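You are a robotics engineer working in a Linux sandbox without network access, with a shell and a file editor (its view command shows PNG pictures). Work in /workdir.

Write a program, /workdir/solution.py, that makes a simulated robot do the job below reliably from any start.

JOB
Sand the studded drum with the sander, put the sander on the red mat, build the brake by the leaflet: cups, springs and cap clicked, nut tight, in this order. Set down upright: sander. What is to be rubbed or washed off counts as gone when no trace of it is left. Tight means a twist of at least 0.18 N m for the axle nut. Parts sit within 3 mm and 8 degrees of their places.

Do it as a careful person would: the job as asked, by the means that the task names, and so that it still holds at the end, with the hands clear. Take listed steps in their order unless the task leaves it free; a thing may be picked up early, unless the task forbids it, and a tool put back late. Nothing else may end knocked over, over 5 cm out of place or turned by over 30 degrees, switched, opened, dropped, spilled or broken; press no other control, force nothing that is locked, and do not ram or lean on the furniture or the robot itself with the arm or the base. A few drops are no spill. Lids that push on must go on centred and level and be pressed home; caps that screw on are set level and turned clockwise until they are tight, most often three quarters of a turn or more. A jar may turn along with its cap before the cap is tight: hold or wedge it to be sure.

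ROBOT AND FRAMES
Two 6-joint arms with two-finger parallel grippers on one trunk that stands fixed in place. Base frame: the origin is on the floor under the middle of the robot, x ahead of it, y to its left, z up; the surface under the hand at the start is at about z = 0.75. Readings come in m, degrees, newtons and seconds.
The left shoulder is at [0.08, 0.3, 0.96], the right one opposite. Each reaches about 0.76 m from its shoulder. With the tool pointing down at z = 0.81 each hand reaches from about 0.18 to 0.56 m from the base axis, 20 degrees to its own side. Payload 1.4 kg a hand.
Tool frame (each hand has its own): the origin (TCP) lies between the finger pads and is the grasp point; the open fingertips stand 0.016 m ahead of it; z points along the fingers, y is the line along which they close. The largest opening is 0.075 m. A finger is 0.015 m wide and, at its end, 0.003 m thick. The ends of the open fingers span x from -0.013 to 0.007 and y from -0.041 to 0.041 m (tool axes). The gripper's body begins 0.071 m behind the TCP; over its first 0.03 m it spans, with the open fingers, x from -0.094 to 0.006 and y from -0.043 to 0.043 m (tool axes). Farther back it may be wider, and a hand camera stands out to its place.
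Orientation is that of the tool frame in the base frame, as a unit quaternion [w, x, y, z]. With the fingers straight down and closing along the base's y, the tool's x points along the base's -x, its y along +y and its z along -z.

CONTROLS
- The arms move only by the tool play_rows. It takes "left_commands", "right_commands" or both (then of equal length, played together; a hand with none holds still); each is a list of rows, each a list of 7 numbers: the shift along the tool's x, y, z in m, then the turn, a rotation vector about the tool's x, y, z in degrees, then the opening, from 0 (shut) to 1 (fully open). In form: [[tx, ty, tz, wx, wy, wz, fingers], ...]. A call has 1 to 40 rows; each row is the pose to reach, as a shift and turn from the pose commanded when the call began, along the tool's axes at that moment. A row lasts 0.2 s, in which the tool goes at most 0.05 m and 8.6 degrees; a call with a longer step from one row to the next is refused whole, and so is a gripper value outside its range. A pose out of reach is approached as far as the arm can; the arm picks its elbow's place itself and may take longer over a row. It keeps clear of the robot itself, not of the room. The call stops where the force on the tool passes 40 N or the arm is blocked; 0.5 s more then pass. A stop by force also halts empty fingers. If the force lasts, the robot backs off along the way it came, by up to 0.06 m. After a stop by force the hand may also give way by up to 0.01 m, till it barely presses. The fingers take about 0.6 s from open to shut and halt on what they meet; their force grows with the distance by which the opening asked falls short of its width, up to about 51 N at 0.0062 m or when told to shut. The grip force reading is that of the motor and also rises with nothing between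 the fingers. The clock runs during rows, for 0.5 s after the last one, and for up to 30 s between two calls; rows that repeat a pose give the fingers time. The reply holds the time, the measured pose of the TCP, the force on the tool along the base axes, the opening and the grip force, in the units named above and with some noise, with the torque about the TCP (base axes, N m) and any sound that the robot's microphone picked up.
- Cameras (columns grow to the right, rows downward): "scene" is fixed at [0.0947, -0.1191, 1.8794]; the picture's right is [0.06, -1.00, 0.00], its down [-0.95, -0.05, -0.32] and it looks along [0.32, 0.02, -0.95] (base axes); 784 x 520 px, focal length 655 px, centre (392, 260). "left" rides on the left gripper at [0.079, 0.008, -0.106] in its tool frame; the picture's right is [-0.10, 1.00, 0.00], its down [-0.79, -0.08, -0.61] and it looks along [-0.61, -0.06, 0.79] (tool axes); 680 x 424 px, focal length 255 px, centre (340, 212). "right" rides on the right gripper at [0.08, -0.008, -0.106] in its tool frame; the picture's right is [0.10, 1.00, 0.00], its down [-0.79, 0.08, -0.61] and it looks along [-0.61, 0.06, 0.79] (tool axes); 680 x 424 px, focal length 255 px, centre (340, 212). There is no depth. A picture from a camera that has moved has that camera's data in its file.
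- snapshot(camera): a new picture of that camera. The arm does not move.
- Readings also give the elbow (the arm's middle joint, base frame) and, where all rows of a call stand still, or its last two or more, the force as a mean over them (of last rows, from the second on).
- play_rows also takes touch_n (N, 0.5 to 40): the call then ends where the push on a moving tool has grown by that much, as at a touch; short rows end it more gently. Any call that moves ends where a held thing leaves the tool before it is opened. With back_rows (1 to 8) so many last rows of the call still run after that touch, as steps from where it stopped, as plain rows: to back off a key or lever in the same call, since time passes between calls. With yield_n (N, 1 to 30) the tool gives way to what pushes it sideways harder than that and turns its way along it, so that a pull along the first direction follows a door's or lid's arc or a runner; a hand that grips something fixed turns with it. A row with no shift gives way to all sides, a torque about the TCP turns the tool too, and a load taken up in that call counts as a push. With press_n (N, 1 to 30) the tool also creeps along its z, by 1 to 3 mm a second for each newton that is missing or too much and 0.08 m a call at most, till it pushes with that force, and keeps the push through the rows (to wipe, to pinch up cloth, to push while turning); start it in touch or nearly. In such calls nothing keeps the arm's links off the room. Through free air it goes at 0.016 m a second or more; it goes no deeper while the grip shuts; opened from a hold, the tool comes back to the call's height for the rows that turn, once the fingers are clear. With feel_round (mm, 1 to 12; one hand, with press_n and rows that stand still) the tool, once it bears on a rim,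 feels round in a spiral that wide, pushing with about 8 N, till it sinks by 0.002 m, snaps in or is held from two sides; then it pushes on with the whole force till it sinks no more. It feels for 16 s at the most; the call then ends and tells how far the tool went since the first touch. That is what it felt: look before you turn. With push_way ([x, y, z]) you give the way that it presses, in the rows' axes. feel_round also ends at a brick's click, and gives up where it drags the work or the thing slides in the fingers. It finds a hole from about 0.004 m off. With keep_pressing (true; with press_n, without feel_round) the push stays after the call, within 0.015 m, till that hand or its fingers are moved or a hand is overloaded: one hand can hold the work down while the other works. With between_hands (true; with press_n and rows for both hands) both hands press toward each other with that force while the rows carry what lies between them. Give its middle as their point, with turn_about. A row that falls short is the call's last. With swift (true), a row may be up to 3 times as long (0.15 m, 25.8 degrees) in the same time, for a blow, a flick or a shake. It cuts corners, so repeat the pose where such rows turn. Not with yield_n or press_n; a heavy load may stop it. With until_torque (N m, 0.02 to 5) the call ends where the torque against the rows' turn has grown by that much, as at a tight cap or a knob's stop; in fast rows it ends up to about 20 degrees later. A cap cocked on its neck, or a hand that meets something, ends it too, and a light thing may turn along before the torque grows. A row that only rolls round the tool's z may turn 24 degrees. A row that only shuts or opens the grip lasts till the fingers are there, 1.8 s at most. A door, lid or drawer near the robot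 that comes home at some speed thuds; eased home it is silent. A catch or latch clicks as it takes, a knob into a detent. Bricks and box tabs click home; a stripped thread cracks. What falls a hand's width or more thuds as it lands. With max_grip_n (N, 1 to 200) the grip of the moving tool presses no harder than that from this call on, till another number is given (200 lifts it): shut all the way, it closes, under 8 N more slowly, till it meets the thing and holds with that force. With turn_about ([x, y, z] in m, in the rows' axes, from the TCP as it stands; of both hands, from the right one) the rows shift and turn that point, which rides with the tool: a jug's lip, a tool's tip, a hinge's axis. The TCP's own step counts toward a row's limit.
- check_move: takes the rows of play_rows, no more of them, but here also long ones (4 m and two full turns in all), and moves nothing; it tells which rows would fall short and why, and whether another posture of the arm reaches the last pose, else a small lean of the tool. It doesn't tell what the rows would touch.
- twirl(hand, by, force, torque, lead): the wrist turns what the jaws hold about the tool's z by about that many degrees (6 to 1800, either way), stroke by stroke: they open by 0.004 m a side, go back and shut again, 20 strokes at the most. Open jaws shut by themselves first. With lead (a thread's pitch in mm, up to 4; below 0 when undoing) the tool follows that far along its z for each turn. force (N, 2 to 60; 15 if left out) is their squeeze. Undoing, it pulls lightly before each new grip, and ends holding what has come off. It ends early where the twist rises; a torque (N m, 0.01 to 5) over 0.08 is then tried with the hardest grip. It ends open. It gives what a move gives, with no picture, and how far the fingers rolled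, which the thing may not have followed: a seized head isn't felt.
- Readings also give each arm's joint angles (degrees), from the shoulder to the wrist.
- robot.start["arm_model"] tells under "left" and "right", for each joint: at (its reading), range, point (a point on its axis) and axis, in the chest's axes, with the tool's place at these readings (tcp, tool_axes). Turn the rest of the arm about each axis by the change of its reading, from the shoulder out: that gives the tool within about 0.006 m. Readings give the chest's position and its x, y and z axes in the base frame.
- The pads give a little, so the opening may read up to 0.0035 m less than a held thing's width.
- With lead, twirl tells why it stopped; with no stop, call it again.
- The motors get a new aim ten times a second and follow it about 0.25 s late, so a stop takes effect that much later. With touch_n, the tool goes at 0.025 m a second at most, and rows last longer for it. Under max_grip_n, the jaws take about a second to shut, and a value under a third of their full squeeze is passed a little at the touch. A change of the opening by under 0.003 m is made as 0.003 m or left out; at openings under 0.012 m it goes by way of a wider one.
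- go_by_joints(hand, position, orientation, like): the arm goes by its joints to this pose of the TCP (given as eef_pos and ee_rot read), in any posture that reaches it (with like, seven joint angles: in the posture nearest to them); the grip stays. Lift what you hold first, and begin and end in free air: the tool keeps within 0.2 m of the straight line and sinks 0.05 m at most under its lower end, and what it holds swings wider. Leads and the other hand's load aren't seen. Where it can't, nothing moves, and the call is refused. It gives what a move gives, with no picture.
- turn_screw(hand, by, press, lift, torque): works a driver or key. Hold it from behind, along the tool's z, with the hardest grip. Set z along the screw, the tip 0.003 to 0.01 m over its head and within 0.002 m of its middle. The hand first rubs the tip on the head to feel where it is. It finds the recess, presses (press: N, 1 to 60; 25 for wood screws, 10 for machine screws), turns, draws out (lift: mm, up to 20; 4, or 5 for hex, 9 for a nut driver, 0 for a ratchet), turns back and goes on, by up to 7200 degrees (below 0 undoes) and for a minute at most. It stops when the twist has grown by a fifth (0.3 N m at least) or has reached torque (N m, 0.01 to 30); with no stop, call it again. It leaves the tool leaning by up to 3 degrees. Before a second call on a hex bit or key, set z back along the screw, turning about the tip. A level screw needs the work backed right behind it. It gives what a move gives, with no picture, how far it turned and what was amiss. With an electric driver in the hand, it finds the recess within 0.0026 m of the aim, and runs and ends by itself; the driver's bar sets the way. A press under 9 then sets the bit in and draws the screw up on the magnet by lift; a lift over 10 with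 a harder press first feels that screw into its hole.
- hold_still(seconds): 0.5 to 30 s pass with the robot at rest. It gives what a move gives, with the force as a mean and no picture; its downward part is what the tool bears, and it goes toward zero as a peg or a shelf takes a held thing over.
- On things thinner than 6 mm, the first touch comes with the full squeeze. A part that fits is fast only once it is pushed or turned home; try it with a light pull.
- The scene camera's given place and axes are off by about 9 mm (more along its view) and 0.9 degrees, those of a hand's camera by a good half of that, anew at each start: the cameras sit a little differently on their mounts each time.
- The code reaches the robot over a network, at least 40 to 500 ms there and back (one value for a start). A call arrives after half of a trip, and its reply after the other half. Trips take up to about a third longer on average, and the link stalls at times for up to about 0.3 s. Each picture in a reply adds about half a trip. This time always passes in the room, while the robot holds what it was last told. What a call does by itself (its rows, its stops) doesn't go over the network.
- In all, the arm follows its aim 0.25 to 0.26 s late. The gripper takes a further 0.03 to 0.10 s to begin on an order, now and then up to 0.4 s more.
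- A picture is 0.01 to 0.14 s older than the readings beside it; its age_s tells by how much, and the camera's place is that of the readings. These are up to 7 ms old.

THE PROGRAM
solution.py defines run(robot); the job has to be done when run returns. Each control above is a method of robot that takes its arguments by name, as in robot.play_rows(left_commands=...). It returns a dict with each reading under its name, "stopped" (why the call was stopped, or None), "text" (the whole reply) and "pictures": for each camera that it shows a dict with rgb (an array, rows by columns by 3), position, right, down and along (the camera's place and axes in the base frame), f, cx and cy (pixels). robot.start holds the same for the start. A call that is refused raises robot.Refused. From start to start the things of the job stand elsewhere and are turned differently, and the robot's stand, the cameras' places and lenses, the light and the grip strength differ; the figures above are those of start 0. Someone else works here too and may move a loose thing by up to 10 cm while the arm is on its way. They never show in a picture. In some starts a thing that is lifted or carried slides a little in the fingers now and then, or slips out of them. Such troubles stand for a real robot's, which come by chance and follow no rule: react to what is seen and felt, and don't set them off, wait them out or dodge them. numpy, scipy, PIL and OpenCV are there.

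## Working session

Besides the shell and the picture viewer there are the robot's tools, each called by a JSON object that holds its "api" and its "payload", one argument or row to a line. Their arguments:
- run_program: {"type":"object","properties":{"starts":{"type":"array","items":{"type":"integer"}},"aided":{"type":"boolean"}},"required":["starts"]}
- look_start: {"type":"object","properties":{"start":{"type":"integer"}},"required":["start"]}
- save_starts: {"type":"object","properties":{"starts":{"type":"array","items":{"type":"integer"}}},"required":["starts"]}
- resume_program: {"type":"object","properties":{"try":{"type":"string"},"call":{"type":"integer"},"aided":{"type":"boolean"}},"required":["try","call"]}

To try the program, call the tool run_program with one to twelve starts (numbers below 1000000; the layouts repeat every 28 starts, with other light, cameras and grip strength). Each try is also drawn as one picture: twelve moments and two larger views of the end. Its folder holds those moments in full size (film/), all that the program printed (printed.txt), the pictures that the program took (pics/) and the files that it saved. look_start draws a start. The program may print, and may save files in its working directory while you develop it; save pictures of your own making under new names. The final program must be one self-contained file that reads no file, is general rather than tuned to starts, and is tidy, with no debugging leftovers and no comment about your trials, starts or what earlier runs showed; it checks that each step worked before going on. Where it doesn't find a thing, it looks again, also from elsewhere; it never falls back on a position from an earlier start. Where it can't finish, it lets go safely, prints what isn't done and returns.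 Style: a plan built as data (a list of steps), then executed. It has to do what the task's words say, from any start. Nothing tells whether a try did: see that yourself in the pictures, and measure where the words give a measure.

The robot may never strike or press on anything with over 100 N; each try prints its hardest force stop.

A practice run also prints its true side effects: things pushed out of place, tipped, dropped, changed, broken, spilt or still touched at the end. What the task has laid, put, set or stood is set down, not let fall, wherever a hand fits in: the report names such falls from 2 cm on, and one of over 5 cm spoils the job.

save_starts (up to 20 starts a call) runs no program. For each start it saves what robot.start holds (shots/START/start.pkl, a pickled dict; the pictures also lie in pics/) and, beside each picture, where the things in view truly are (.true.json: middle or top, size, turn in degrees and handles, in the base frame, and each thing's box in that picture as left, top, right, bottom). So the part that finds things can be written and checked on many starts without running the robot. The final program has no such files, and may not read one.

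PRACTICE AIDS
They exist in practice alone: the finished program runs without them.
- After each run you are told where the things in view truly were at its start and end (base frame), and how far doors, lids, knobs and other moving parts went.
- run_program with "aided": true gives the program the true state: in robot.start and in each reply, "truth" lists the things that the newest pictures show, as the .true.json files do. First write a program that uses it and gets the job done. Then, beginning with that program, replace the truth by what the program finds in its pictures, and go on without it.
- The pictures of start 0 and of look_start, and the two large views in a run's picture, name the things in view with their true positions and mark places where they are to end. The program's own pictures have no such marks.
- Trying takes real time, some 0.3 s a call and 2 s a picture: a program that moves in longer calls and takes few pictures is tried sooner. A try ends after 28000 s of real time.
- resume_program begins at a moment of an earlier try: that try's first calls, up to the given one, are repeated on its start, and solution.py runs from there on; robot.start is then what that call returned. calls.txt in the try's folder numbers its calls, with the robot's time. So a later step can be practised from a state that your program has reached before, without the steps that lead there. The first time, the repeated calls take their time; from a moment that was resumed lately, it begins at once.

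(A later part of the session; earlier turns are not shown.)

```bash
cd /workdir && cat src/a_base.py src/b_shape.py src/c_fit.py
```

```text
import functools
import itertools
from dataclasses import dataclass, replace

import cv2
import numpy as np
from scipy import ndimage
from scipy.optimize import least_squares, linear_sum_assignment
from scipy.spatial import Delaunay, cKDTree
from scipy.spatial.transform import Rotation

# ---------------------------------------------------------------------------------------------
# Poses. Lengths are in mm, angles in degrees; z = 0 is the bench top.
# ---------------------------------------------------------------------------------------------

BENCH = np.array([0.0, 0.0, 750.0])
UP = np.array([0.0, 0.0, 1.0])


def unit(v):
    v = np.asarray(v, float)
    return v / np.maximum(np.linalg.norm(v, axis=-1, keepdims=True), 1e-12)


def shift(x=0.0, y=0.0, z=0.0):
    pose = np.eye(4)
    pose[:3, 3] = x, y, z
    return pose


def turn(rotvec):
    pose = np.eye(4)
    pose[:3, :3] = Rotation.from_rotvec(rotvec, degrees=True).as_matrix()
    return pose


def _axis_turn(i, j, angle):
    angle = np.radians(angle)
    pose = np.zeros(angle.shape + (4, 4)) + np.eye(4)
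    pose[..., i, i] = pose[..., j, j] = np.cos(angle)
    pose[..., j, i] = np.sin(angle)
    pose[..., i, j] = -pose[..., j, i]
    return pose


def rx(angle):
    return _axis_turn(1, 2, angle)


def ry(angle):
    return _axis_turn(2, 0, angle)


def rz(angle):
    return _axis_turn(0, 1, angle)


def inv(pose):
    out = np.eye(4)
    out[:3, :3] = pose[:3, :3].T
    out[:3, 3] = -pose[:3, :3].T @ pose[:3, 3]
    return out


def apply(pose, points):
    """Points moved by a pose, or one list of points by each of many poses."""
    place = pose[:3, 3] if pose.ndim == 2 else pose[..., None, :3, 3]
    return np.asarray(points, float) @ np.swapaxes(pose[..., :3, :3], -1, -2) + place


def step_pose(step):
    """The pose made of a shift (first three numbers) and a rotation vector (last three)."""
    pose = turn(step[3:])
    pose[:3, 3] = step[:3]
    return pose


def pose_step(pose):
    return np.r_[pose[:3, 3], Rotation.from_matrix(pose[:3, :3]).as_rotvec(degrees=True)]


def adjoint(pose):
    """Maps a small step of a frame, in its own axes, to the same motion in the outer axes."""
    out = np.zeros((6, 6))
    out[:3, :3] = out[3:, 3:] = pose[:3, :3]
    out[:3, 3:] = np.radians(np.cross(pose[:3, 3], pose[:3, :3].T).T)
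    return out


def angle_of(x, y):
    return np.degrees(np.arctan2(y, x))


def heading(v):
    return float(angle_of(v[0], v[1]))


def wrap(angle, period=360.0):
    return (angle + period / 2) % period - period / 2


def lean(pose):
    """The angle between a pose's z and the vertical."""
    return float(np.degrees(np.arccos(np.clip(pose[2, 2], -1, 1))))


def along(start, end):
    """A pose at one point whose z points at another."""
    way = unit(np.subtract(end, start))
    return shift(*start) @ rz(heading(way)) @ ry(np.degrees(np.arccos(way[2])))


def arc(radius, first, last, count, centre=(0.0, 0.0)):
    angles = np.radians(np.linspace(first, last, count))
    return np.c_[np.cos(angles), np.sin(angles)] * radius + centre


def ring(radius, count=16, centre=(0.0, 0.0)):
    return arc(radius, 0, 360, count + 1, centre)[:-1]


def box(x0, x1, y0, y1):
    return np.array([[x0, y0], [x1, y0], [x1, y1], [x0, y1]], float)


# ---------------------------------------------------------------------------------------------
# Shapes: triangles that hide things, and sampled edges that can be matched to a picture.
# ---------------------------------------------------------------------------------------------


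GREY = (-0.8, -0.4, 1.2)
BLACK = (-0.8, -0.4, 0.8)
OLIVE = (-1.8, 2.1, -0.2)
GOLD = (-0.8, 1.8, -1.0)
BRASS = (-0.7, 1.4, -0.3)
STEEL = (-1.0, 0.3, 1.0)
RED = (0.7, -0.9, 0.1)
YELLOW = (0.2, 0.7, -0.9)
RUST = (0.8, 0.0, -1.0)
CREAM = (0.1, 0.4, 0.0)
PALE = (0.3, 0.3, -0.1)
WHITE = (0.1, 0.2, 0.4)


@dataclass
class Shape:
    faces: np.ndarray     # triangles
    points: np.ndarray    # samples on the edges
    tangents: np.ndarray
    normals: np.ndarray   # of the two faces that meet at each sample
    marks: np.ndarray     # matched 0: never, 1: as an outline, 2: also as a crease, 3: as the edge of a bright top
    cues: np.ndarray      # the mix of red, green and blue that is higher inside the outline

    def __add__(self, other):
        return Shape(*(np.concatenate(pair) for pair in zip(vars(self).values(), vars(other).values())))

    def placed(self, pose):
        spin = pose[:3, :3].T
        return Shape(apply(pose, self.faces), apply(pose, self.points), self.tangents @ spin,
                     self.normals @ spin, self.marks, self.cues)

    def edges(self, eye):
        """Which samples are on an edge that shows from the eye, if nothing hides them."""
        facing = np.einsum("nkj,nj->nk", self.normals, eye - self.points) > 0
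        return np.flatnonzero(np.where(self.marks >= 2, facing.any(1), facing[:, 0] != facing[:, 1]))


def build_shape(faces, edges, cue, spacing):
    """edges: rows of (start, end, normal, normal, mark)."""
    points, tangents, normals, marks = [], [], [], []
    for start, end, first, second, mark in edges:
        if mark:
            count = max(1, round(np.linalg.norm(end - start) / spacing))
            points += list(start + np.outer((np.arange(count) + 0.5) / count, end - start))
            tangents += [end - start] * count
            normals += [[first, second]] * count
            marks += [mark] * count
    return Shape(np.reshape(faces, (-1, 3, 3)), np.reshape(points, (-1, 3)), unit(np.reshape(tangents, (-1, 3))),
                 np.reshape(normals, (-1, 2, 3)), np.array(marks), np.tile(cue, (len(marks), 1)))


def lathe(profile, cue, count=48, spacing=2.0):
    """A turned body. profile: (radius, height, mark) with the material on the left of the way."""
    plan = np.array([p[:2] for p in profile], float)
    marks = [p[2] for p in profile]
    along = unit(np.diff(plan, axis=0))
    outward = np.c_[along[:, 1], -along[:, 0]]

    def spun(rows, angles):
        return np.stack(np.broadcast_arrays(np.outer(rows[:, 0], np.cos(angles)),
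                                            np.outer(rows[:, 0], np.sin(angles)), rows[:, 1:]), -1)

    angles = np.linspace(0, 2 * np.pi, count + 1)
    grid = spun(plan, angles)
    normal = spun(outward, angles + np.pi / count)
    edges = []
    for i, j in itertools.product(range(len(plan)), range(count)):
        if plan[i, 0] > 0:
            edges.append((grid[i, j], grid[i, j + 1], normal[max(i - 1, 0), j],
                          normal[min(i, len(along) - 1), j], marks[i]))
        if i < len(along) and along[i, 1] > 0.3 and abs(plan[i + 1, 1] - plan[i, 1]) > 1.5:
            edges.append((grid[i, j], grid[i + 1, j], normal[i, j - 1 if j else count - 1], normal[i, j], 1))
    coarse = grid[:, ::count // (12 if plan[:, 0].max() < 15 else 24)]
    a, b, c, d = coarse[:-1, :-1], coarse[:-1, 1:], coarse[1:, 1:], coarse[1:, :-1]
    return build_shape(np.stack([np.stack([a, b, c], -2), np.stack([a, c, d], -2)]), edges, cue, spacing)


def prism(outline, low, high, cue, holes=(), marks=(2, 2), spacing=2.0):
    """An upright prism over a counter-clockwise outline; marks: of its lower and upper edges."""
    outline = np.asarray(outline, float)
    faces, edges = [], []
    for loop in [outline] + [np.asarray(hole, float)[::-1] for hole in holes]:
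        below, above = (np.c_[loop, np.full(len(loop), z)] for z in (low, high))
        sides = np.cross(unit(np.roll(below, -1, 0) - below), UP)
        for j in range(len(loop)):
            k = (j + 1) % len(loop)
            sharp = sides[j] @ sides[j - 1] < 0.7
            edges += [(below[j], below[k], sides[j], -UP, marks[0]), (above[j], above[k], sides[j], UP, marks[1]),
                      (below[j], above[j], sides[j], sides[j - 1], (2 if sharp else 1) * (high - low > 4))]
            faces += [[below[j], below[k], above[k]], [below[j], above[k], above[j]]]
    for corners in outline[Delaunay(outline).simplices]:
        if cv2.pointPolygonTest(outline.astype(np.float32), tuple(corners.mean(0)), False) > 0:
            faces += [np.c_[corners, np.full(3, high)], np.c_[corners[::-1], np.full(3, low)]]
    return build_shape(faces, edges, cue, spacing)


def loft(sections, cue, marks=(1, 1, 1, 1), ends=(1, 1), spacing=2.0):
    """A body through counter-clockwise sections, lowest first; marks: of the edges along it."""
    grid = np.asarray(sections, float)
    a, b, c, d = grid[:-1], np.roll(grid[:-1], -1, 1), np.roll(grid[1:], -1, 1), grid[1:]
    normal = unit(np.cross(c - a, d - b))
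    caps = [unit(np.cross(end[1] - end[0], end[2] - end[1])) for end in (grid[0, ::-1], grid[-1])]
    faces = list(np.stack([np.stack([a, b, c], -2), np.stack([a, c, d], -2)]).reshape(-1, 3, 3))
    edges = []
    for j in range(grid.shape[1]):
        edges += [(a[i, j], d[i, j], normal[i, j], normal[i, j - 1], marks[j]) for i in range(len(a))]
        edges += [(a[0, j], b[0, j], normal[0, j], caps[0], ends[0]),
                  (d[-1, j], c[-1, j], normal[-1, j], caps[1], ends[1])]
        if j >= 2:
            faces += [grid[0, [0, j, j - 1]], grid[-1, [0, j - 1, j]]]
    return build_shape(faces, edges, cue, spacing)



def rod(start, end, radius, cue):
    length = np.linalg.norm(np.subtract(end, start))
    return lathe([(0, 0, 0), (radius, 0, 0), (radius, length, 0), (0, length, 0)], cue, 24, 1.5).placed(along(start, end))


def pin(radius, low, high, bevel, cue):
    return lathe([(0, low, 0), (radius, low, 1), (radius, high - bevel, 1), (radius - bevel, high, 1), (0, high, 0)],
                 cue, 24, 1.2)


def unmatched(shape):
    """The shape as something that only hides and stands in the way."""
    return Shape(shape.faces, *(values[:0] for values in list(vars(shape).values())[1:]))


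def joined(*shapes):
    return functools.reduce(Shape.__add__, shapes)


# ---------------------------------------------------------------------------------------------
# Pictures, and the matching of shapes to the edges in them.
# ---------------------------------------------------------------------------------------------

NO_FACES = np.zeros((0, 3, 3))
COARSE = (5, 3, 2, 1.3, 0.9, 0.7)
FINE = (2, 1.3, 0.9, 0.7)


class Picture:
    """A picture with its lens; `told` is the camera's pose as the robot gives it."""

    def __init__(self, data):
        self.rgb = np.ascontiguousarray(data["rgb"])
        self.smooth = cv2.GaussianBlur(self.rgb.astype(np.float32), (0, 0), 0.6)
        self.focal, self.centre = data["f"], np.array([data["cx"] - 0.5, data["cy"] - 0.5])
        self.size = np.array(self.rgb.shape[1::-1])
        self.told = np.eye(4)
        self.told[:3, :3] = Rotation.from_matrix(np.c_[data["right"], data["down"], data["along"]]).as_matrix()
        self.told[:3, 3] = np.array(data["position"]) * 1000 - BENCH
        self.blind = np.zeros(self.rgb.shape[:2], np.uint8)

    def project(self, points):
        """Pixels of points that are given in the camera's frame."""
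        return points[..., :2] / np.maximum(points[..., 2:], 1.0) * self.focal + self.centre

    def rays(self, pixels):
        flat = (np.asarray(pixels, float) - self.centre) / self.focal
        return np.concatenate([flat, np.ones_like(flat[..., :1])], -1)

    def open_at(self, pixels, margin=3):
        inside = (pixels > margin).all(-1) & (pixels < self.size - 1 - margin).all(-1)
        column, row = np.moveaxis(np.clip(np.round(pixels), 0, self.size - 1).astype(int), -1, 0)
        return inside & (self.blind[row, column] == 0)

    def shows(self, points):
        return (points[..., 2] > 20) & self.open_at(self.project(points))

    def sample(self, pixels, image=None):
        grid = np.asarray(pixels, np.float32)
        return cv2.remap(self.smooth if image is None else image, grid[..., 0], grid[..., 1],
                         cv2.INTER_LINEAR, borderMode=cv2.BORDER_REPLICATE)


def hidden(points, faces, slack=2.0):
    """Which points lie behind one of the triangles; all in the camera's frame."""
    out = np.zeros(len(points), bool)
    if not len(points):
        return out
    spots = points[:, :2] / np.maximum(points[:, 2:], 1)
    corners = (faces[..., :2] / np.maximum(faces[..., 2:], 1)).transpose(1, 0, 2)
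    faces = faces[((np.minimum.reduce(corners) < spots.max(0)) & (np.maximum.reduce(corners) > spots.min(0))).all(1)]
    normal = np.cross(faces[:, 1] - faces[:, 0], faces[:, 2] - faces[:, 0])
    offset = np.einsum("ij,ij->i", normal, faces[:, 0])
    front = offset < -1e-6
    faces, normal, offset = faces[front], normal[front], offset[front]
    rays = unit(points).astype(np.float32)
    walls = unit(np.cross(faces, np.roll(faces, -1, 1))).astype(np.float32)
    i, j = np.nonzero((rays @ walls[:, 0].T <= 1e-7) & (rays @ walls[:, 1].T <= 1e-7) & (rays @ walls[:, 2].T <= 1e-7))
    depth = offset[j] / np.minimum(np.einsum("ij,ij->i", rays[i], normal[j]), -1e-9)
    out[i[depth < np.linalg.norm(points[i], axis=1) - slack]] = True
    return out


class Outline:
    """The edge samples of a shape that a picture shows. pose: the shape in the camera's frame."""

    def __init__(self, picture, shape, pose, others=NO_FACES):
        index = shape.edges(inv(pose)[:3, 3])
        index = index[picture.shows(apply(pose, shape.points[index]))]
        index = index[~hidden(apply(pose, shape.points[index]), apply(pose, shape.faces), 2.5)]
        points = apply(pose, shape.points[index])
        pixels = picture.project(points)
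        along = picture.project(points + 0.1 * shape.tangents[index] @ pose[:3, :3].T) - pixels
        keep = np.linalg.norm(along, axis=1) * points[:, 2] > 0.02 * picture.focal
        along = unit(along)
        across = along[:, ::-1] * [1, -1]
        beside = picture.rays(pixels + np.multiply.outer([-1.5, 1.5], across)) * points[:, 2:]
        keep &= ~hidden(beside.reshape(-1, 3), others).reshape(2, -1).any(0)
        self.picture, self.index = picture, index[keep]
        self.points, self.pixels = shape.points[self.index], pixels[keep]
        self.along, self.across = along[keep], across[keep]
        rays, normals = picture.rays(self.pixels), shape.normals[self.index]
        bright = shape.marks[self.index] == 3
        self.crease = (np.einsum("nkj,nj->nk", normals, rays @ pose[:3, :3]) < 0).all(1) & ~bright
        away = normals.sum(1) * np.where(bright[:, None], [1, 1, 0], 1) @ pose[:3, :3].T
        plane = np.cross(rays, np.c_[self.along, np.zeros(len(rays))])
        outward = np.sign(np.einsum("ij,ij->i", plane, away) * np.einsum("ij,ij->i", plane[:, :2], self.across))
        cues = shape.cues[self.index]
        self.cues = np.where(bright[:, None], PALE + cues / 2, cues) * outward[:, None]
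        self.swell = outward * ~self.crease

    def contrast(self, change):
        """How much each change of colour across a sample looks like that sample's edge."""
        signed = np.maximum(np.einsum("nsc,nc->ns", change, self.cues), 0)
        plain = np.abs(change.mean(2))
        tint = np.linalg.norm(change - change.mean(2, keepdims=True), axis=2)
        return np.where(self.crease[:, None], 0.35 * plain + 0.7 * tint, signed + 0.1 * plain)

    def search(self, reach):
        """Finds the picture's edges within reach across each sample."""
        steps = np.arange(-reach - 1.0, reach + 1.01, 0.5)
        self.offsets = self.strengths = np.zeros((0, 1))
        if len(self.index):
            line = self.pixels[:, None] + steps[:, None] * self.across[:, None]
            profile = sum(self.picture.sample(line + k * self.along[:, None]) for k in (-1.2, 0, 1.2)) / 3
            slope = self.contrast((profile[:, :-2] - profile[:, 2:]) * 120 / (profile.mean((1, 2), keepdims=True) + 20))
            before, peak, after = slope[:, :-2], slope[:, 1:-1], slope[:, 2:]
            crest = (peak > before) & (peak >= after) & (peak > 2)
            self.offsets = steps[2:-2] + 0.25 * (before - after) / np.minimum(before - 2 * peak + after, -1e-6) * crest
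            self.strengths = crest * peak / (peak + 8) * 2 * peak / (slope.max(1, keepdims=True) + peak + 1e-6)
        return self

    def gaps(self, pose, points=None):
        moved = self.picture.project(apply(pose, self.points if points is None else points))
        return np.einsum("ij,ij->i", moved - self.pixels, self.across)

    def targets(self, gaps, spread):
        """For each sample the offset that it is drawn to, and how much it counts."""
        belief = self.strengths * np.exp(-0.5 * ((self.offsets - gaps[:, None]) / spread) ** 2)
        total = belief.sum(1)
        return (belief * self.offsets).sum(1) / (total + 1e-12), total / (total + 0.15)

    def slopes(self, pose):
        """The change of each gap with a small step of the shape in its own frame, and with blur."""
        seen = apply(pose, self.points)
        pull = np.c_[self.across, -np.einsum("ij,ij->i", self.across, seen[:, :2]) / seen[:, 2]]
        pull = pull * self.picture.focal / seen[:, 2:] @ pose[:3, :3]
        return np.c_[pull, np.radians(np.cross(self.points, pull)), self.swell]

    def slide(self, reach, stride=2.0):
        """The shift in pixels at which the whole outline fits best, and how well."""
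        if not len(self.index):
            return np.zeros(2), 0.0
        steps = np.arange(-reach, reach + 0.1, stride)
        shifts = np.stack(np.meshgrid(steps, steps), -1).reshape(-1, 2)
        image = cv2.GaussianBlur(self.picture.smooth, (0, 0), stride * 0.5)
        at = self.pixels[:, None] + shifts
        inner, outer = (self.picture.sample(at + k * stride * self.across[:, None], image) for k in (-1, 1))
        slope = self.contrast((inner - outer) * 120 / ((inner + outer).mean(2, keepdims=True) / 2 + 20))
        scores = np.where(self.picture.open_at(at), slope / (slope + 15), 0.15).mean(0)
        return shifts[scores.argmax()], float(scores.max())
```

```bash
cd /workdir && cat src/d_kin.py src/e_belief.py src/f_parts.py src/i_kinds.py
```

```text
# ---------------------------------------------------------------------------------------------
# The arms' kinematics. Joints: base, shoulder, elbow, wrist pitch, wrist swing, roll.
# ---------------------------------------------------------------------------------------------

SIDES = {"left": 1, "right": -1}
UPPER_ARM, FOREARM, FOREARM_BEND, WRIST = 264.0, 252.3, 13.78, 74.0
TCP_FROM_WRIST = np.array([44.0, 0.0, 166.4])
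LINK_MASSES = {1: (1.2, (0, 0, 132)), 2: (0.8, (0, 0, 130)), 3: (0.4, (-20, 0, 50)), 4: (0.4, (0, 0, 20)),
               5: (0.7, (10, 0, 80))}


def shoulder(side):
    return np.array([60.0, 300.0 * SIDES[side], 210.0])


def link_poses(side, joints):
    """The poses of the six links, each with its origin on its joint's axis, and of the tool."""
    s, joints = SIDES[side], np.moveaxis(joints, -1, 0)
    steps = (shift(*shoulder(side)) @ rz(-s * joints[0]), shift(20) @ ry(joints[1]),
             shift(z=UPPER_ARM) @ ry(joints[2] - FOREARM_BEND), shift(z=FOREARM) @ ry(joints[3] + FOREARM_BEND),
             shift(z=WRIST) @ rx(s * (90 - joints[4])), rz(-s * joints[5]), shift(*TCP_FROM_WRIST))
    return list(itertools.accumulate(steps, np.matmul))


def forward(side, joints):
    return link_poses(side, joints)[-1]


def inverse(side, pose):
    """The joint angles for one or many poses of the tool, elbow up; NaN where the arm is too short."""
    s = SIDES[side]
    x, y, z = np.moveaxis(pose[..., :3, 3] - pose[..., :3, :3] @ TCP_FROM_WRIST - shoulder(side), -1, 0)
    base = angle_of(x, y)
    local = rz(-base) @ pose
    pitch = angle_of(local[..., 2, 2], local[..., 0, 2]) % 360
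    local = ry(-pitch) @ local
    swing = angle_of(local[..., 2, 2], -local[..., 1, 2])
    local = rx(-swing) @ local
    roll = angle_of(local[..., 0, 0], local[..., 1, 0])
    out = np.hypot(x, y) - 20 - WRIST * np.sin(np.radians(pitch))
    up = z - WRIST * np.cos(np.radians(pitch))
    cosine = (out ** 2 + up ** 2 - UPPER_ARM ** 2 - FOREARM ** 2) / (2 * UPPER_ARM * FOREARM)
    bend = np.arccos(np.where(np.abs(cosine) <= 1, cosine, np.nan))
    upper = angle_of(up, out) - angle_of(UPPER_ARM + FOREARM * cosine, FOREARM * np.sin(bend))
    elbow = np.degrees(bend) + FOREARM_BEND
    return np.stack([-s * base, upper, elbow, pitch - upper - elbow, 90 - s * swing, -s * roll], -1)


def screws(side, links):
    """Columns: the motion, in the base's axes, for one degree of each joint."""
    s = SIDES[side]
    axes = np.array([link[:3, k] * sign for link, k, sign in zip(links, (2, 1, 1, 1, 0, 2), (-s, 1, 1, 1, -s, -s))])
    return np.c_[np.radians(np.cross([link[:3, 3] for link in links[:6]], axes)), axes].T


def joint_torques(side, joints, force, point, torque=(0.0, 0.0, 0.0)):
    """What a force (N) at a point of the tool and a torque (N m) come to at the joints."""
    moment = np.cross(point, force) / 1000 + torque
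    return screws(side, link_poses(side, joints)).T @ np.r_[np.degrees(force) / 1000, moment]


def weight_torques(side, joints):
    links = link_poses(side, joints)
    motions, torques = screws(side, links), np.zeros(6)
    for k, (mass, centre) in LINK_MASSES.items():
        force = -9.81 * mass * UP
        torques[:k + 1] += motions[:, :k + 1].T @ np.r_[np.degrees(force), np.cross(apply(links[k], centre), force)] / 1000
    return torques


# ---------------------------------------------------------------------------------------------
# Belief: one Gaussian over the arms' errors and the things' poses, sharpened by every picture.
# A frame is a function of the unknowns; it gives a pose and that pose's motion for each unknown.
# ---------------------------------------------------------------------------------------------


class Belief:
    def __init__(self):
        self.mean, self.cov, self.blocks = np.zeros(0), np.zeros((0, 0)), {}

    def reset(self, key, sigma, mean=0.0):
        """Forgets a block of unknowns, or makes a new one."""
        if key not in self.blocks:
            self.blocks[key] = slice(len(self.mean), len(self.mean) + len(sigma))
            self.mean, self.cov = np.pad(self.mean, (0, len(sigma))), np.pad(self.cov, (0, len(sigma)))
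        self.fade(key, np.zeros(len(sigma)), sigma)
        self.mean[self.blocks[key]] = mean

    def fade(self, key, kept, sigma):
        """Keeps a share of each unknown of a block and adds fresh doubt."""
        block = self.blocks[key]
        self.mean[block] *= kept
        self.cov[block] *= np.reshape(kept, (-1, 1))
        self.cov[:, block] *= kept
        self.cov[block, block] += np.diag(np.square(sigma))

    def stepped(self, x, key, pose, pivot, outer=None):
        """The frame at a pose within an outer one, moved by a block's step along and about a pivot's axes."""
        block = self.blocks[key]
        parent, motion = outer(x) if outer else (np.eye(4), np.zeros((6, len(x))))
        motion[:, block] += adjoint(parent @ pivot @ shift(*x[block][:3]))
        return parent @ pivot @ step_pose(x[block]) @ inv(pivot) @ pose, motion

    def fit(self, picture, camera, sights, hiders=NO_FACES, spreads=COARSE, start=None):
        """The belief as it would be after laying the sights on the picture."""
        x = (self.mean if start is None else start).copy()
        size = 7 * len(sights)
        doubt = np.diag(np.concatenate([sight.doubt for sight in sights]) ** 2)
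        extra = np.zeros(size)
        for spread in spreads:
            poses, chain = self.relative(x, camera, sights)
            faces = [apply(pose, sight.shape.faces) for sight, pose in zip(sights, poses)]
            fixed = apply(inv(camera(self.mean)[0]), hiders)
            outlines = [Outline(picture, sight.shape, pose, np.concatenate([fixed] + faces[:k] + faces[k + 1:]))
                        .search(2 * spread + 1) for k, (sight, pose) in enumerate(zip(sights, poses))]
            prior = chain @ self.cov @ chain.T + doubt
            origin = chain @ (x - self.mean)
            all_slopes = [outline.slopes(pose) for outline, pose in zip(outlines, poses)]
            for _ in range(4):
                steps = chain @ (x - self.mean) + extra
                weight, pull, scores = np.zeros((size, size)), np.zeros(size), []
                for k, (outline, slopes) in enumerate(zip(outlines, all_slopes)):
                    block = slice(7 * k, 7 * k + 7)
                    gaps = slopes @ (steps - origin)[block]
                    targets, weights = outline.targets(gaps, spread)
                    scores.append(weights.sum() / max(len(gaps), 1))
                    weights = weights / (1 + spread) ** 2 * 2
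                    weight[block, block] = slopes.T @ (slopes * weights[:, None])
                    pull[block] = slopes.T @ (weights * (targets - gaps))
                gain = np.linalg.inv(np.eye(size) + weight @ prior)
                drive = gain @ (pull + weight @ steps)
                x, extra = self.mean + self.cov @ chain.T @ drive, doubt @ drive
        linked = self.cov @ chain.T
        cov = self.cov - linked @ gain @ weight @ linked.T
        return Fit(x, (cov + cov.T) / 2, scores, [len(outline.index) for outline in outlines],
                   float(np.sqrt(drive @ prior @ drive)))

    @staticmethod
    def relative(x, camera, sights):
        eye, eye_motion = camera(x)
        poses, chain = [], np.zeros((len(sights), 7, len(x)))
        for k, sight in enumerate(sights):
            pose, motion = sight.frame(x)
            poses.append(inv(eye) @ pose)
            chain[k, :6] = adjoint(inv(pose)) @ (motion - eye_motion)
        return poses, chain.reshape(-1, len(x))

    def accept(self, fit):
        self.mean, self.cov = fit.mean, fit.cov


@dataclass
class Fit:
    mean: np.ndarray
    cov: np.ndarray
    scores: list      # for each sight, the share of its edge samples that met an edge
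    counts: list      # for each sight, the number of its edge samples in view
    surprise: float   # how far the unknowns moved, in standard deviations


@dataclass
class Sight:
    """A shape that rides on a frame."""
    shape: Shape
    frame: object

    @property
    def doubt(self):
        """The error of the model itself, as a step and as a swell of the outline in pixels."""
        reach = np.ptp(self.shape.points, axis=0).max() / 2
        return np.r_[[0.12] * 3, [np.degrees(0.12 / reach)] * 3, 0.25]


class Thing:
    """A thing of some kind; it stands on the bench or rides on a holder (a hand or another thing)."""

    def __init__(self, belief, kind, pose, sigma):
        self.belief, self.kind = belief, kind
        self.put(pose, sigma)

    def put(self, pose, sigma, holder=None, pivot=None):
        """Starts afresh from a pose within the holder, with doubts along and about a pivot's axes."""
        self.base, self.holder = pose, holder
        self.pivot = shift(*apply(pose, self.kind.middle)) if pivot is None else pivot
        self.belief.reset(self, sigma)

    def loosen(self, sigma):
        self.belief.fade(self, np.ones(6), sigma)

    def frame(self, x):
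        return self.belief.stepped(x, self, self.base, self.pivot, self.holder and self.holder.frame)

    @property
    def pose(self):
        return self.frame(self.belief.mean)[0]

    @property
    def sight(self):
        return Sight(self.kind.shape, self.frame)


# ---------------------------------------------------------------------------------------------
# The things of the job. The plate's x points from the anchor pins to the cylinder's pocket.
# ---------------------------------------------------------------------------------------------

DECK, COLLAR_TOP, SHOULDER_TOP, SPINDLE_TOP = 45.3, 70.5, 137.9, 156.4
ANCHOR, HOLD_DOWN, SPRING_HOLE, POCKET = (-55.2, 16.1), (0.1, 56.45), (37.0, 43.3), 56.0
ANCHOR_TOP, HOLD_DOWN_TOP, SHOE_WEB, DRUM_FOOT = 66.4, 68.7, 59.3, 42.7

PLATE_SHAPE = joined(
    lathe([(0, 36.3, 0), (100.45, 36.3, 1), (100.45, 45.3, 1), (97.55, 45.3, 3), (97.55, 38.2, 0), (71.8, 38.2, 0),
           (71.8, DECK, 0), (0, DECK, 0)], OLIVE, 96, 3),
    lathe([(0, DECK, 0), (14, DECK, 1), (14, COLLAR_TOP, 1), (9.93, COLLAR_TOP, 0), (9.93, SHOULDER_TOP - 1, 1),
           (8.93, SHOULDER_TOP, 1), (6.6, SHOULDER_TOP, 0), (6.6, SPINDLE_TOP - 1.5, 1), (5.1, SPINDLE_TOP, 1),
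           (0, SPINDLE_TOP, 0)], GREY),
    *(pin(4.92, DECK, ANCHOR_TOP, 2, GREY).placed(shift(ANCHOR[0], s * ANCHOR[1])) for s in (1, -1)),
    *(pin(2.24, DECK, HOLD_DOWN_TOP, 1, GREY).placed(shift(HOLD_DOWN[0], s * HOLD_DOWN[1])) for s in (1, -1)),
    unmatched(prism(box(-75, 75, -75, 75), 0, 11, RED)))

CYLINDER_BOOT = lathe([(0, 13.1, 0), (9.45, 13.1, 0), (9.45, 16.55, 1), (6.95, 18.95, 1), (0, 18.95, 0)], BLACK)
CYLINDER_SHAPE = joined(
    joined(lathe([(0, -13.1, 0), (9.8, -13.1, 2), (10.85, -12.1, 1), (10.85, 12.1, 1), (9.8, 13.1, 2), (0, 13.1, 0)], STEEL),
           CYLINDER_BOOT, CYLINDER_BOOT.placed(rx(180))).placed(shift(z=16) @ ry(90)),
    prism(box(-11.75, 11.75, -9.6, 9.6), 0, 10.1, STEEL, marks=(1, 2)))

# The right shoe about the plate's axis, with z = 0 in the middle of its web; the left one is the same turned over.
SHOE_SHAPE = joined(
    prism(np.r_[arc(66, 207.3, 333.7, 24), [(64.1, -20.3), (48.5, -20.3)], arc(45.3, 324.5, 215, 16),
                arc(10.4, 23.4, 203.9, 5, (-55, -15.7))], -1.4, 1.4, BLACK, [ring(5.37, 20, (-55, -15.7))], (1, 1), 1.5),
    prism(np.r_[arc(68.5, 207.3, 333.7, 24), arc(66, 333.7, 207.3, 24)], -14, 14, BLACK, marks=(1, 1)),
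    prism(np.r_[arc(71.9, 211.8, 329.5, 24), arc(68.5, 329.5, 211.8, 24)], -13.5, 13.5, CREAM, marks=(1, 3))
).placed(shift(-0.07, -0.88) @ rz(-0.49))

CUP_SHAPE = lathe([(2.75, 0, 0), (8.5, 0, 0), (8.5, 1.8, 1), (6.3, 1.8, 0), (6.3, 10.2, 0), (8.5, 10.2, 0), (8.5, 12, 3),
                   (2.75, 12, 3), (2.75, 0, 0)], BRASS, 48, 1.5)

# The spring about its coil's middle, hooks down.
SPRING_HOOK = rod((24, 0, 0.2), (42.6, 0, -5.05), 1.3, RED) + rod((42.6, 0, -5.05), (43.3, 0, -13), 1.3, RED)
SPRING_SHAPE = joined(lathe([(0, -24, 0), (5.1, -24, 1), (5.1, 24, 1), (0, 24, 0)], RED).placed(ry(90)),
                      SPRING_HOOK, SPRING_HOOK.placed(rz(180)))

BEARING_SHAPE = lathe([(10.1, 0, 0), (21, 0, 0), (21, 12, 3), (18.45, 12, 3), (18.45, 11.4, 0), (13.15, 11.4, 0),
                       (13.15, 12, 3), (10.1, 12, 3), (10.1, 0, 0)], STEEL)
SPACER_SHAPE = lathe([(10.3, 0, 0), (13.35, 0, 1), (13.35, 44, 2), (10.3, 44, 3), (10.3, 0, 0)], BLACK)
WASHER_SHAPE = lathe([(7.4, 0, 0), (16, 0, 0), (16, 3, 3), (7.4, 3, 3), (7.4, 0, 0)], STEEL)
NUT_SHAPE = prism(ring(12.6, 6), 0, 12, BRASS, [ring(7.2, 24)], (1, 3), 1.5)
CAP_SHAPE = lathe([(0, 0, 0), (29.5, 0, 0), (29.5, 7.3, 3), (24.85, 7.3, 0), (24.85, 25.4, 3), (20.5, 30, 1), (0, 30, 0)], STEEL)

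CONE = np.array([(74.85, 45.1), (48.5, 66.8)])
STUD, STUD_WIDTH, STUD_ANGLES = 38.05, 9.2, (45, 135, 225, 315)
DRUM_SHAPE = joined(
    unmatched(lathe([(0, 0, 0), (94, 0, 0), (94, 12, 0), (89, 44, 0), (*CONE[0], 0), (*CONE[1], 0), (0, 60, 0)], STEEL)),
    lathe([(*CONE[1], 0), (47.5, 66, 0), (27.8, 66, 0), (27.8, 95, 1), (26.8, 96, 2), (21.15, 96, 2), (21.15, 85.1, 0),
           (14.7, 85.1, 2), (14.7, 60, 0), (0, 60, 0)], STEEL),
    *(pin(STUD_WIDTH / 2, 66, 87.4, 0.3, GOLD).placed(rz(angle) @ shift(STUD)) for angle in STUD_ANGLES))
RUST_SHAPE = lathe([(CONE[0, 0] + 0.5, CONE[0, 1], 0), (*CONE[0], 2), (*CONE[1], 2), (CONE[1, 0] - 0.5, CONE[1, 1], 0)], RUST, 96, 3)

SANDER_SHAPE = (prism(box(-30, 30, -16, 16), 0, 15.1, BLACK, marks=(1, 1))
                + prism(box(-28.5, 28.5, -14, 14), 15.1, 36, YELLOW, marks=(2, 1)))
MAT_SHAPE = prism(box(-48, 48, -36, 36), 0, 5, RED, marks=(1, 1), spacing=3)

RACK_SHAPE = joined(prism(box(-45, 45, -16, 16), 0, 10.7, CREAM),
                    *(prism(box(x - 2, x + 2, -16, 16), 10.7, 14, CREAM, marks=(0, 2)) for x in (-38, -22, 22, 38)))
STAND_SHAPE = lathe([(0, 0, 0), (30, 0, 0), (30, 3, 0), (11, 3, 0), (11, 12, 0), (0, 12, 0)], CREAM)
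LEAFLET_SHAPE = (prism([(-96, 0), (-94, 0), (55, 265), (53, 265)], -210, 210, WHITE, marks=(1, 1), spacing=6)
                 + unmatched(prism([(-90, 0), (96, 0), (45, 170)], -205, 205, WHITE))).placed(rx(90))
# ---------------------------------------------------------------------------------------------
# Kinds of things, and the ways to take hold of them.
# ---------------------------------------------------------------------------------------------


@dataclass(eq=False)
class Grasp:
    pose: np.ndarray    # of the tool, in the thing's frame
    width: float
    cost: float = 0.0
    last: float = 0.0   # the further cost of fitting the thing with this grasp
    above: float = 0.0  # how far above its seat the thing has to be let go


@functools.cache
def pinch(floor, pitch, depth=11.0):
    """The tool at a pitch, gripping the z axis `depth` ahead of the TCP, with the fingertips down to floor."""
    pose = ry(180 - pitch) @ shift(z=-depth)
    return shift(z=floor - apply(pose, FINGER_CORNERS)[:, 2].min()) @ pose


def touch(height, pitch, opening=0.0):
    """The tool at a pitch, with the lower edge of its fingertips at a height on the z axis."""
    return Grasp(shift(z=height) @ ry(180 - pitch) @ shift(*-TIP_EDGE), opening, (pitch / 30) ** 2)


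TIP_EDGE = np.array([4.6, 0.0, 16.7])
PITCHES = (0, 10, 20, 28, 35, 42, 48, 54, 61, 66)


def upright_grasps(width, floor, depth=11.0, **costs):
    return [Grasp(pinch(floor, pitch, depth), width, **costs) for pitch in PITCHES]


def spins(count):
    return rz(np.arange(count) * 360 / count)


# Paints: the mix of the logarithms of red, green and blue that is about 1 higher on a thing than on the bench.
PAINTS = {"olive": (-11, 11, 0), "grey": (-3.0, 0, 3.0), "shiny": (-0.9, 0.5, 1.9), "black": (-1.7, -0.3, 1.1),
          "dark": (-0.9, -0.4, 0.1), "red": (1.9, -3.8, 1.9), "yellow": (-2.2, 4.4, -2.2), "brass": (-5.5, 11, -5.5),
          "tan": (2.5, 1.5, 0)}


@dataclass(eq=False)
class Kind:
    name: str
    shape: Shape
    paint: str
    turns: np.ndarray   # under which it looks the same
    grasps: list = ()
    spare: float = 12.0  # how much wider than itself the jaws come down on it
    weight: float = 0.0
    touches: list = ()   # of the fingertips, to press it home
    lies: list = (np.eye(4),)   # the poses in which it rests

    def points(self):
        size = np.ptp(self.shape.faces)
        return cloud(self.shape.faces, 1.6 if size < 150 else 2.2 if size < 300 else 8)

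    def middle(self):
        return (self.points.min(0) + self.points.max(0)) / 2


def shoe_grasps(face):
    """Across the rim and lining; face: -1 for the shoe that lies turned over."""
    return [Grasp(rz(face * angle) @ shift(y=-69.8 * face) @ rz(way) @ pinch(3.6, pitch), 6.0, abs(angle) / 80)
            for angle in (-26, -13, 13, 26) for way in (0, 180) for pitch in PITCHES[:-2]]


def spring_grasps():
    """The coil has six flats; a grip on two of them cannot roll."""
    rolls = {30: 0.0, 90: 0.0, 50: 1.0, 72: 1.0, 108: 1.0, 0: 1.5}
    return [Grasp(shift(x) @ rx(roll) @ pinch(floor, pitch, 13), 9.6, abs(x) / 60 + (3 + floor) / 3 + rolls[abs(roll)],
                  0.0 if abs(roll) == 30 else np.inf)
            for roll in {sign * roll for roll in rolls for sign in (1, -1)}
            for x in (0, -12, -20) for floor in (-3, -1.5) for pitch in PITCHES[1:]]


PLATE = Kind("plate", PLATE_SHAPE, "olive", spins(1))
LEAFLET = Kind("leaflet", LEAFLET_SHAPE, "shiny", spins(1))
RACK = Kind("rack", RACK_SHAPE, "tan", spins(2))
STAND = Kind("stand", STAND_SHAPE, "tan", spins(2))
MAT = Kind("red mat", MAT_SHAPE, "red", spins(2))
SANDER = Kind("sander", SANDER_SHAPE, "yellow", spins(2),
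              [Grasp(rz(90) @ pinch(18, pitch, 6), 57.0, last=abs(pitch - 30) / 15) for pitch in PITCHES]
              + upright_grasps(28, 18, 6, last=2.5))
CYLINDER = Kind("wheel cylinder", CYLINDER_SHAPE, "grey", spins(2),
                [Grasp(shift(x, 0, 16) @ rx(tilt) @ pinch(-4 if tilt else -7, pitch, 9), 21.7,
                       abs(tilt) / 60 + abs(x) / 6, 0.0 if abs(tilt) < 30 and not x else np.inf)
                 for x in (0, -12) for tilt in (0, -12, 12, -22, 22, -35, 35) for pitch in PITCHES])
RIGHT_SHOE = Kind("right shoe", SHOE_SHAPE, "black", spins(1), shoe_grasps(1), lies=[shift(z=14)])
LEFT_SHOE = Kind("left shoe", SHOE_SHAPE.placed(rx(180)), "black", spins(1), shoe_grasps(-1), lies=[shift(z=14)])
CUP = Kind("cup", CUP_SHAPE, "brass", spins(24),
           [grasp for floor in (2.5, 5) for grasp in upright_grasps(17, floor, cost=floor / 10)]
           + upright_grasps(17, 8, 13, cost=1.0, last=2.0, above=5.5),
           touches=[touch(12, pitch) for pitch in PITCHES[1:]])
SPRING = Kind("spring", SPRING_SHAPE, "red", spins(2), spring_grasps(), 7.0, lies=[shift(z=5.2) @ rx(72), shift(z=16.2)],
              touches=[replace(straddle, pose=rx(roll) @ rz(skew) @ straddle.pose, cost=straddle.cost + abs(skew) / 30 + abs(roll) / 15)
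                       for skew in (0, -15, 15, -30, 30) for roll in (0, -8, 8) for pitch in PITCHES[1:]
                       for straddle in [touch(3.5, pitch, 6.0 / np.cos(np.radians(skew)))]])
BEARING = Kind("bearing", BEARING_SHAPE, "grey", spins(24), upright_grasps(42, 2.5) + upright_grasps(42, 7, 13, cost=0.5, above=7.0),
               touches=[touch(12, pitch, 29) for pitch in PITCHES])
SPACER = Kind("spacer", SPACER_SHAPE, "dark", spins(24), upright_grasps(26.7, 20, 6))
DRUM = Kind("drum", DRUM_SHAPE, "grey", spins(4), 
            [Grasp(rz(skew) @ grasp.pose, grasp.width, abs(skew) / 30) for skew in (0, -12, 12) for grasp in upright_grasps(55.6, 73, 5)])
WASHER = Kind("washer", WASHER_SHAPE, "shiny", spins(24), 
              upright_grasps(32, -1.5, 13, above=4.0) + upright_grasps(32, 0, 13, cost=0.5, above=2.5), 8.0,
              lies=[np.eye(4), shift(z=12)])
NUT = Kind("nut", NUT_SHAPE, "brass", spins(6), upright_grasps(21.8, 2.5))
CAP = Kind("cap", CAP_SHAPE, "shiny", spins(24), upright_grasps(49.7, 10, 8), touches=[touch(30, pitch) for pitch in PITCHES[1:]])
```

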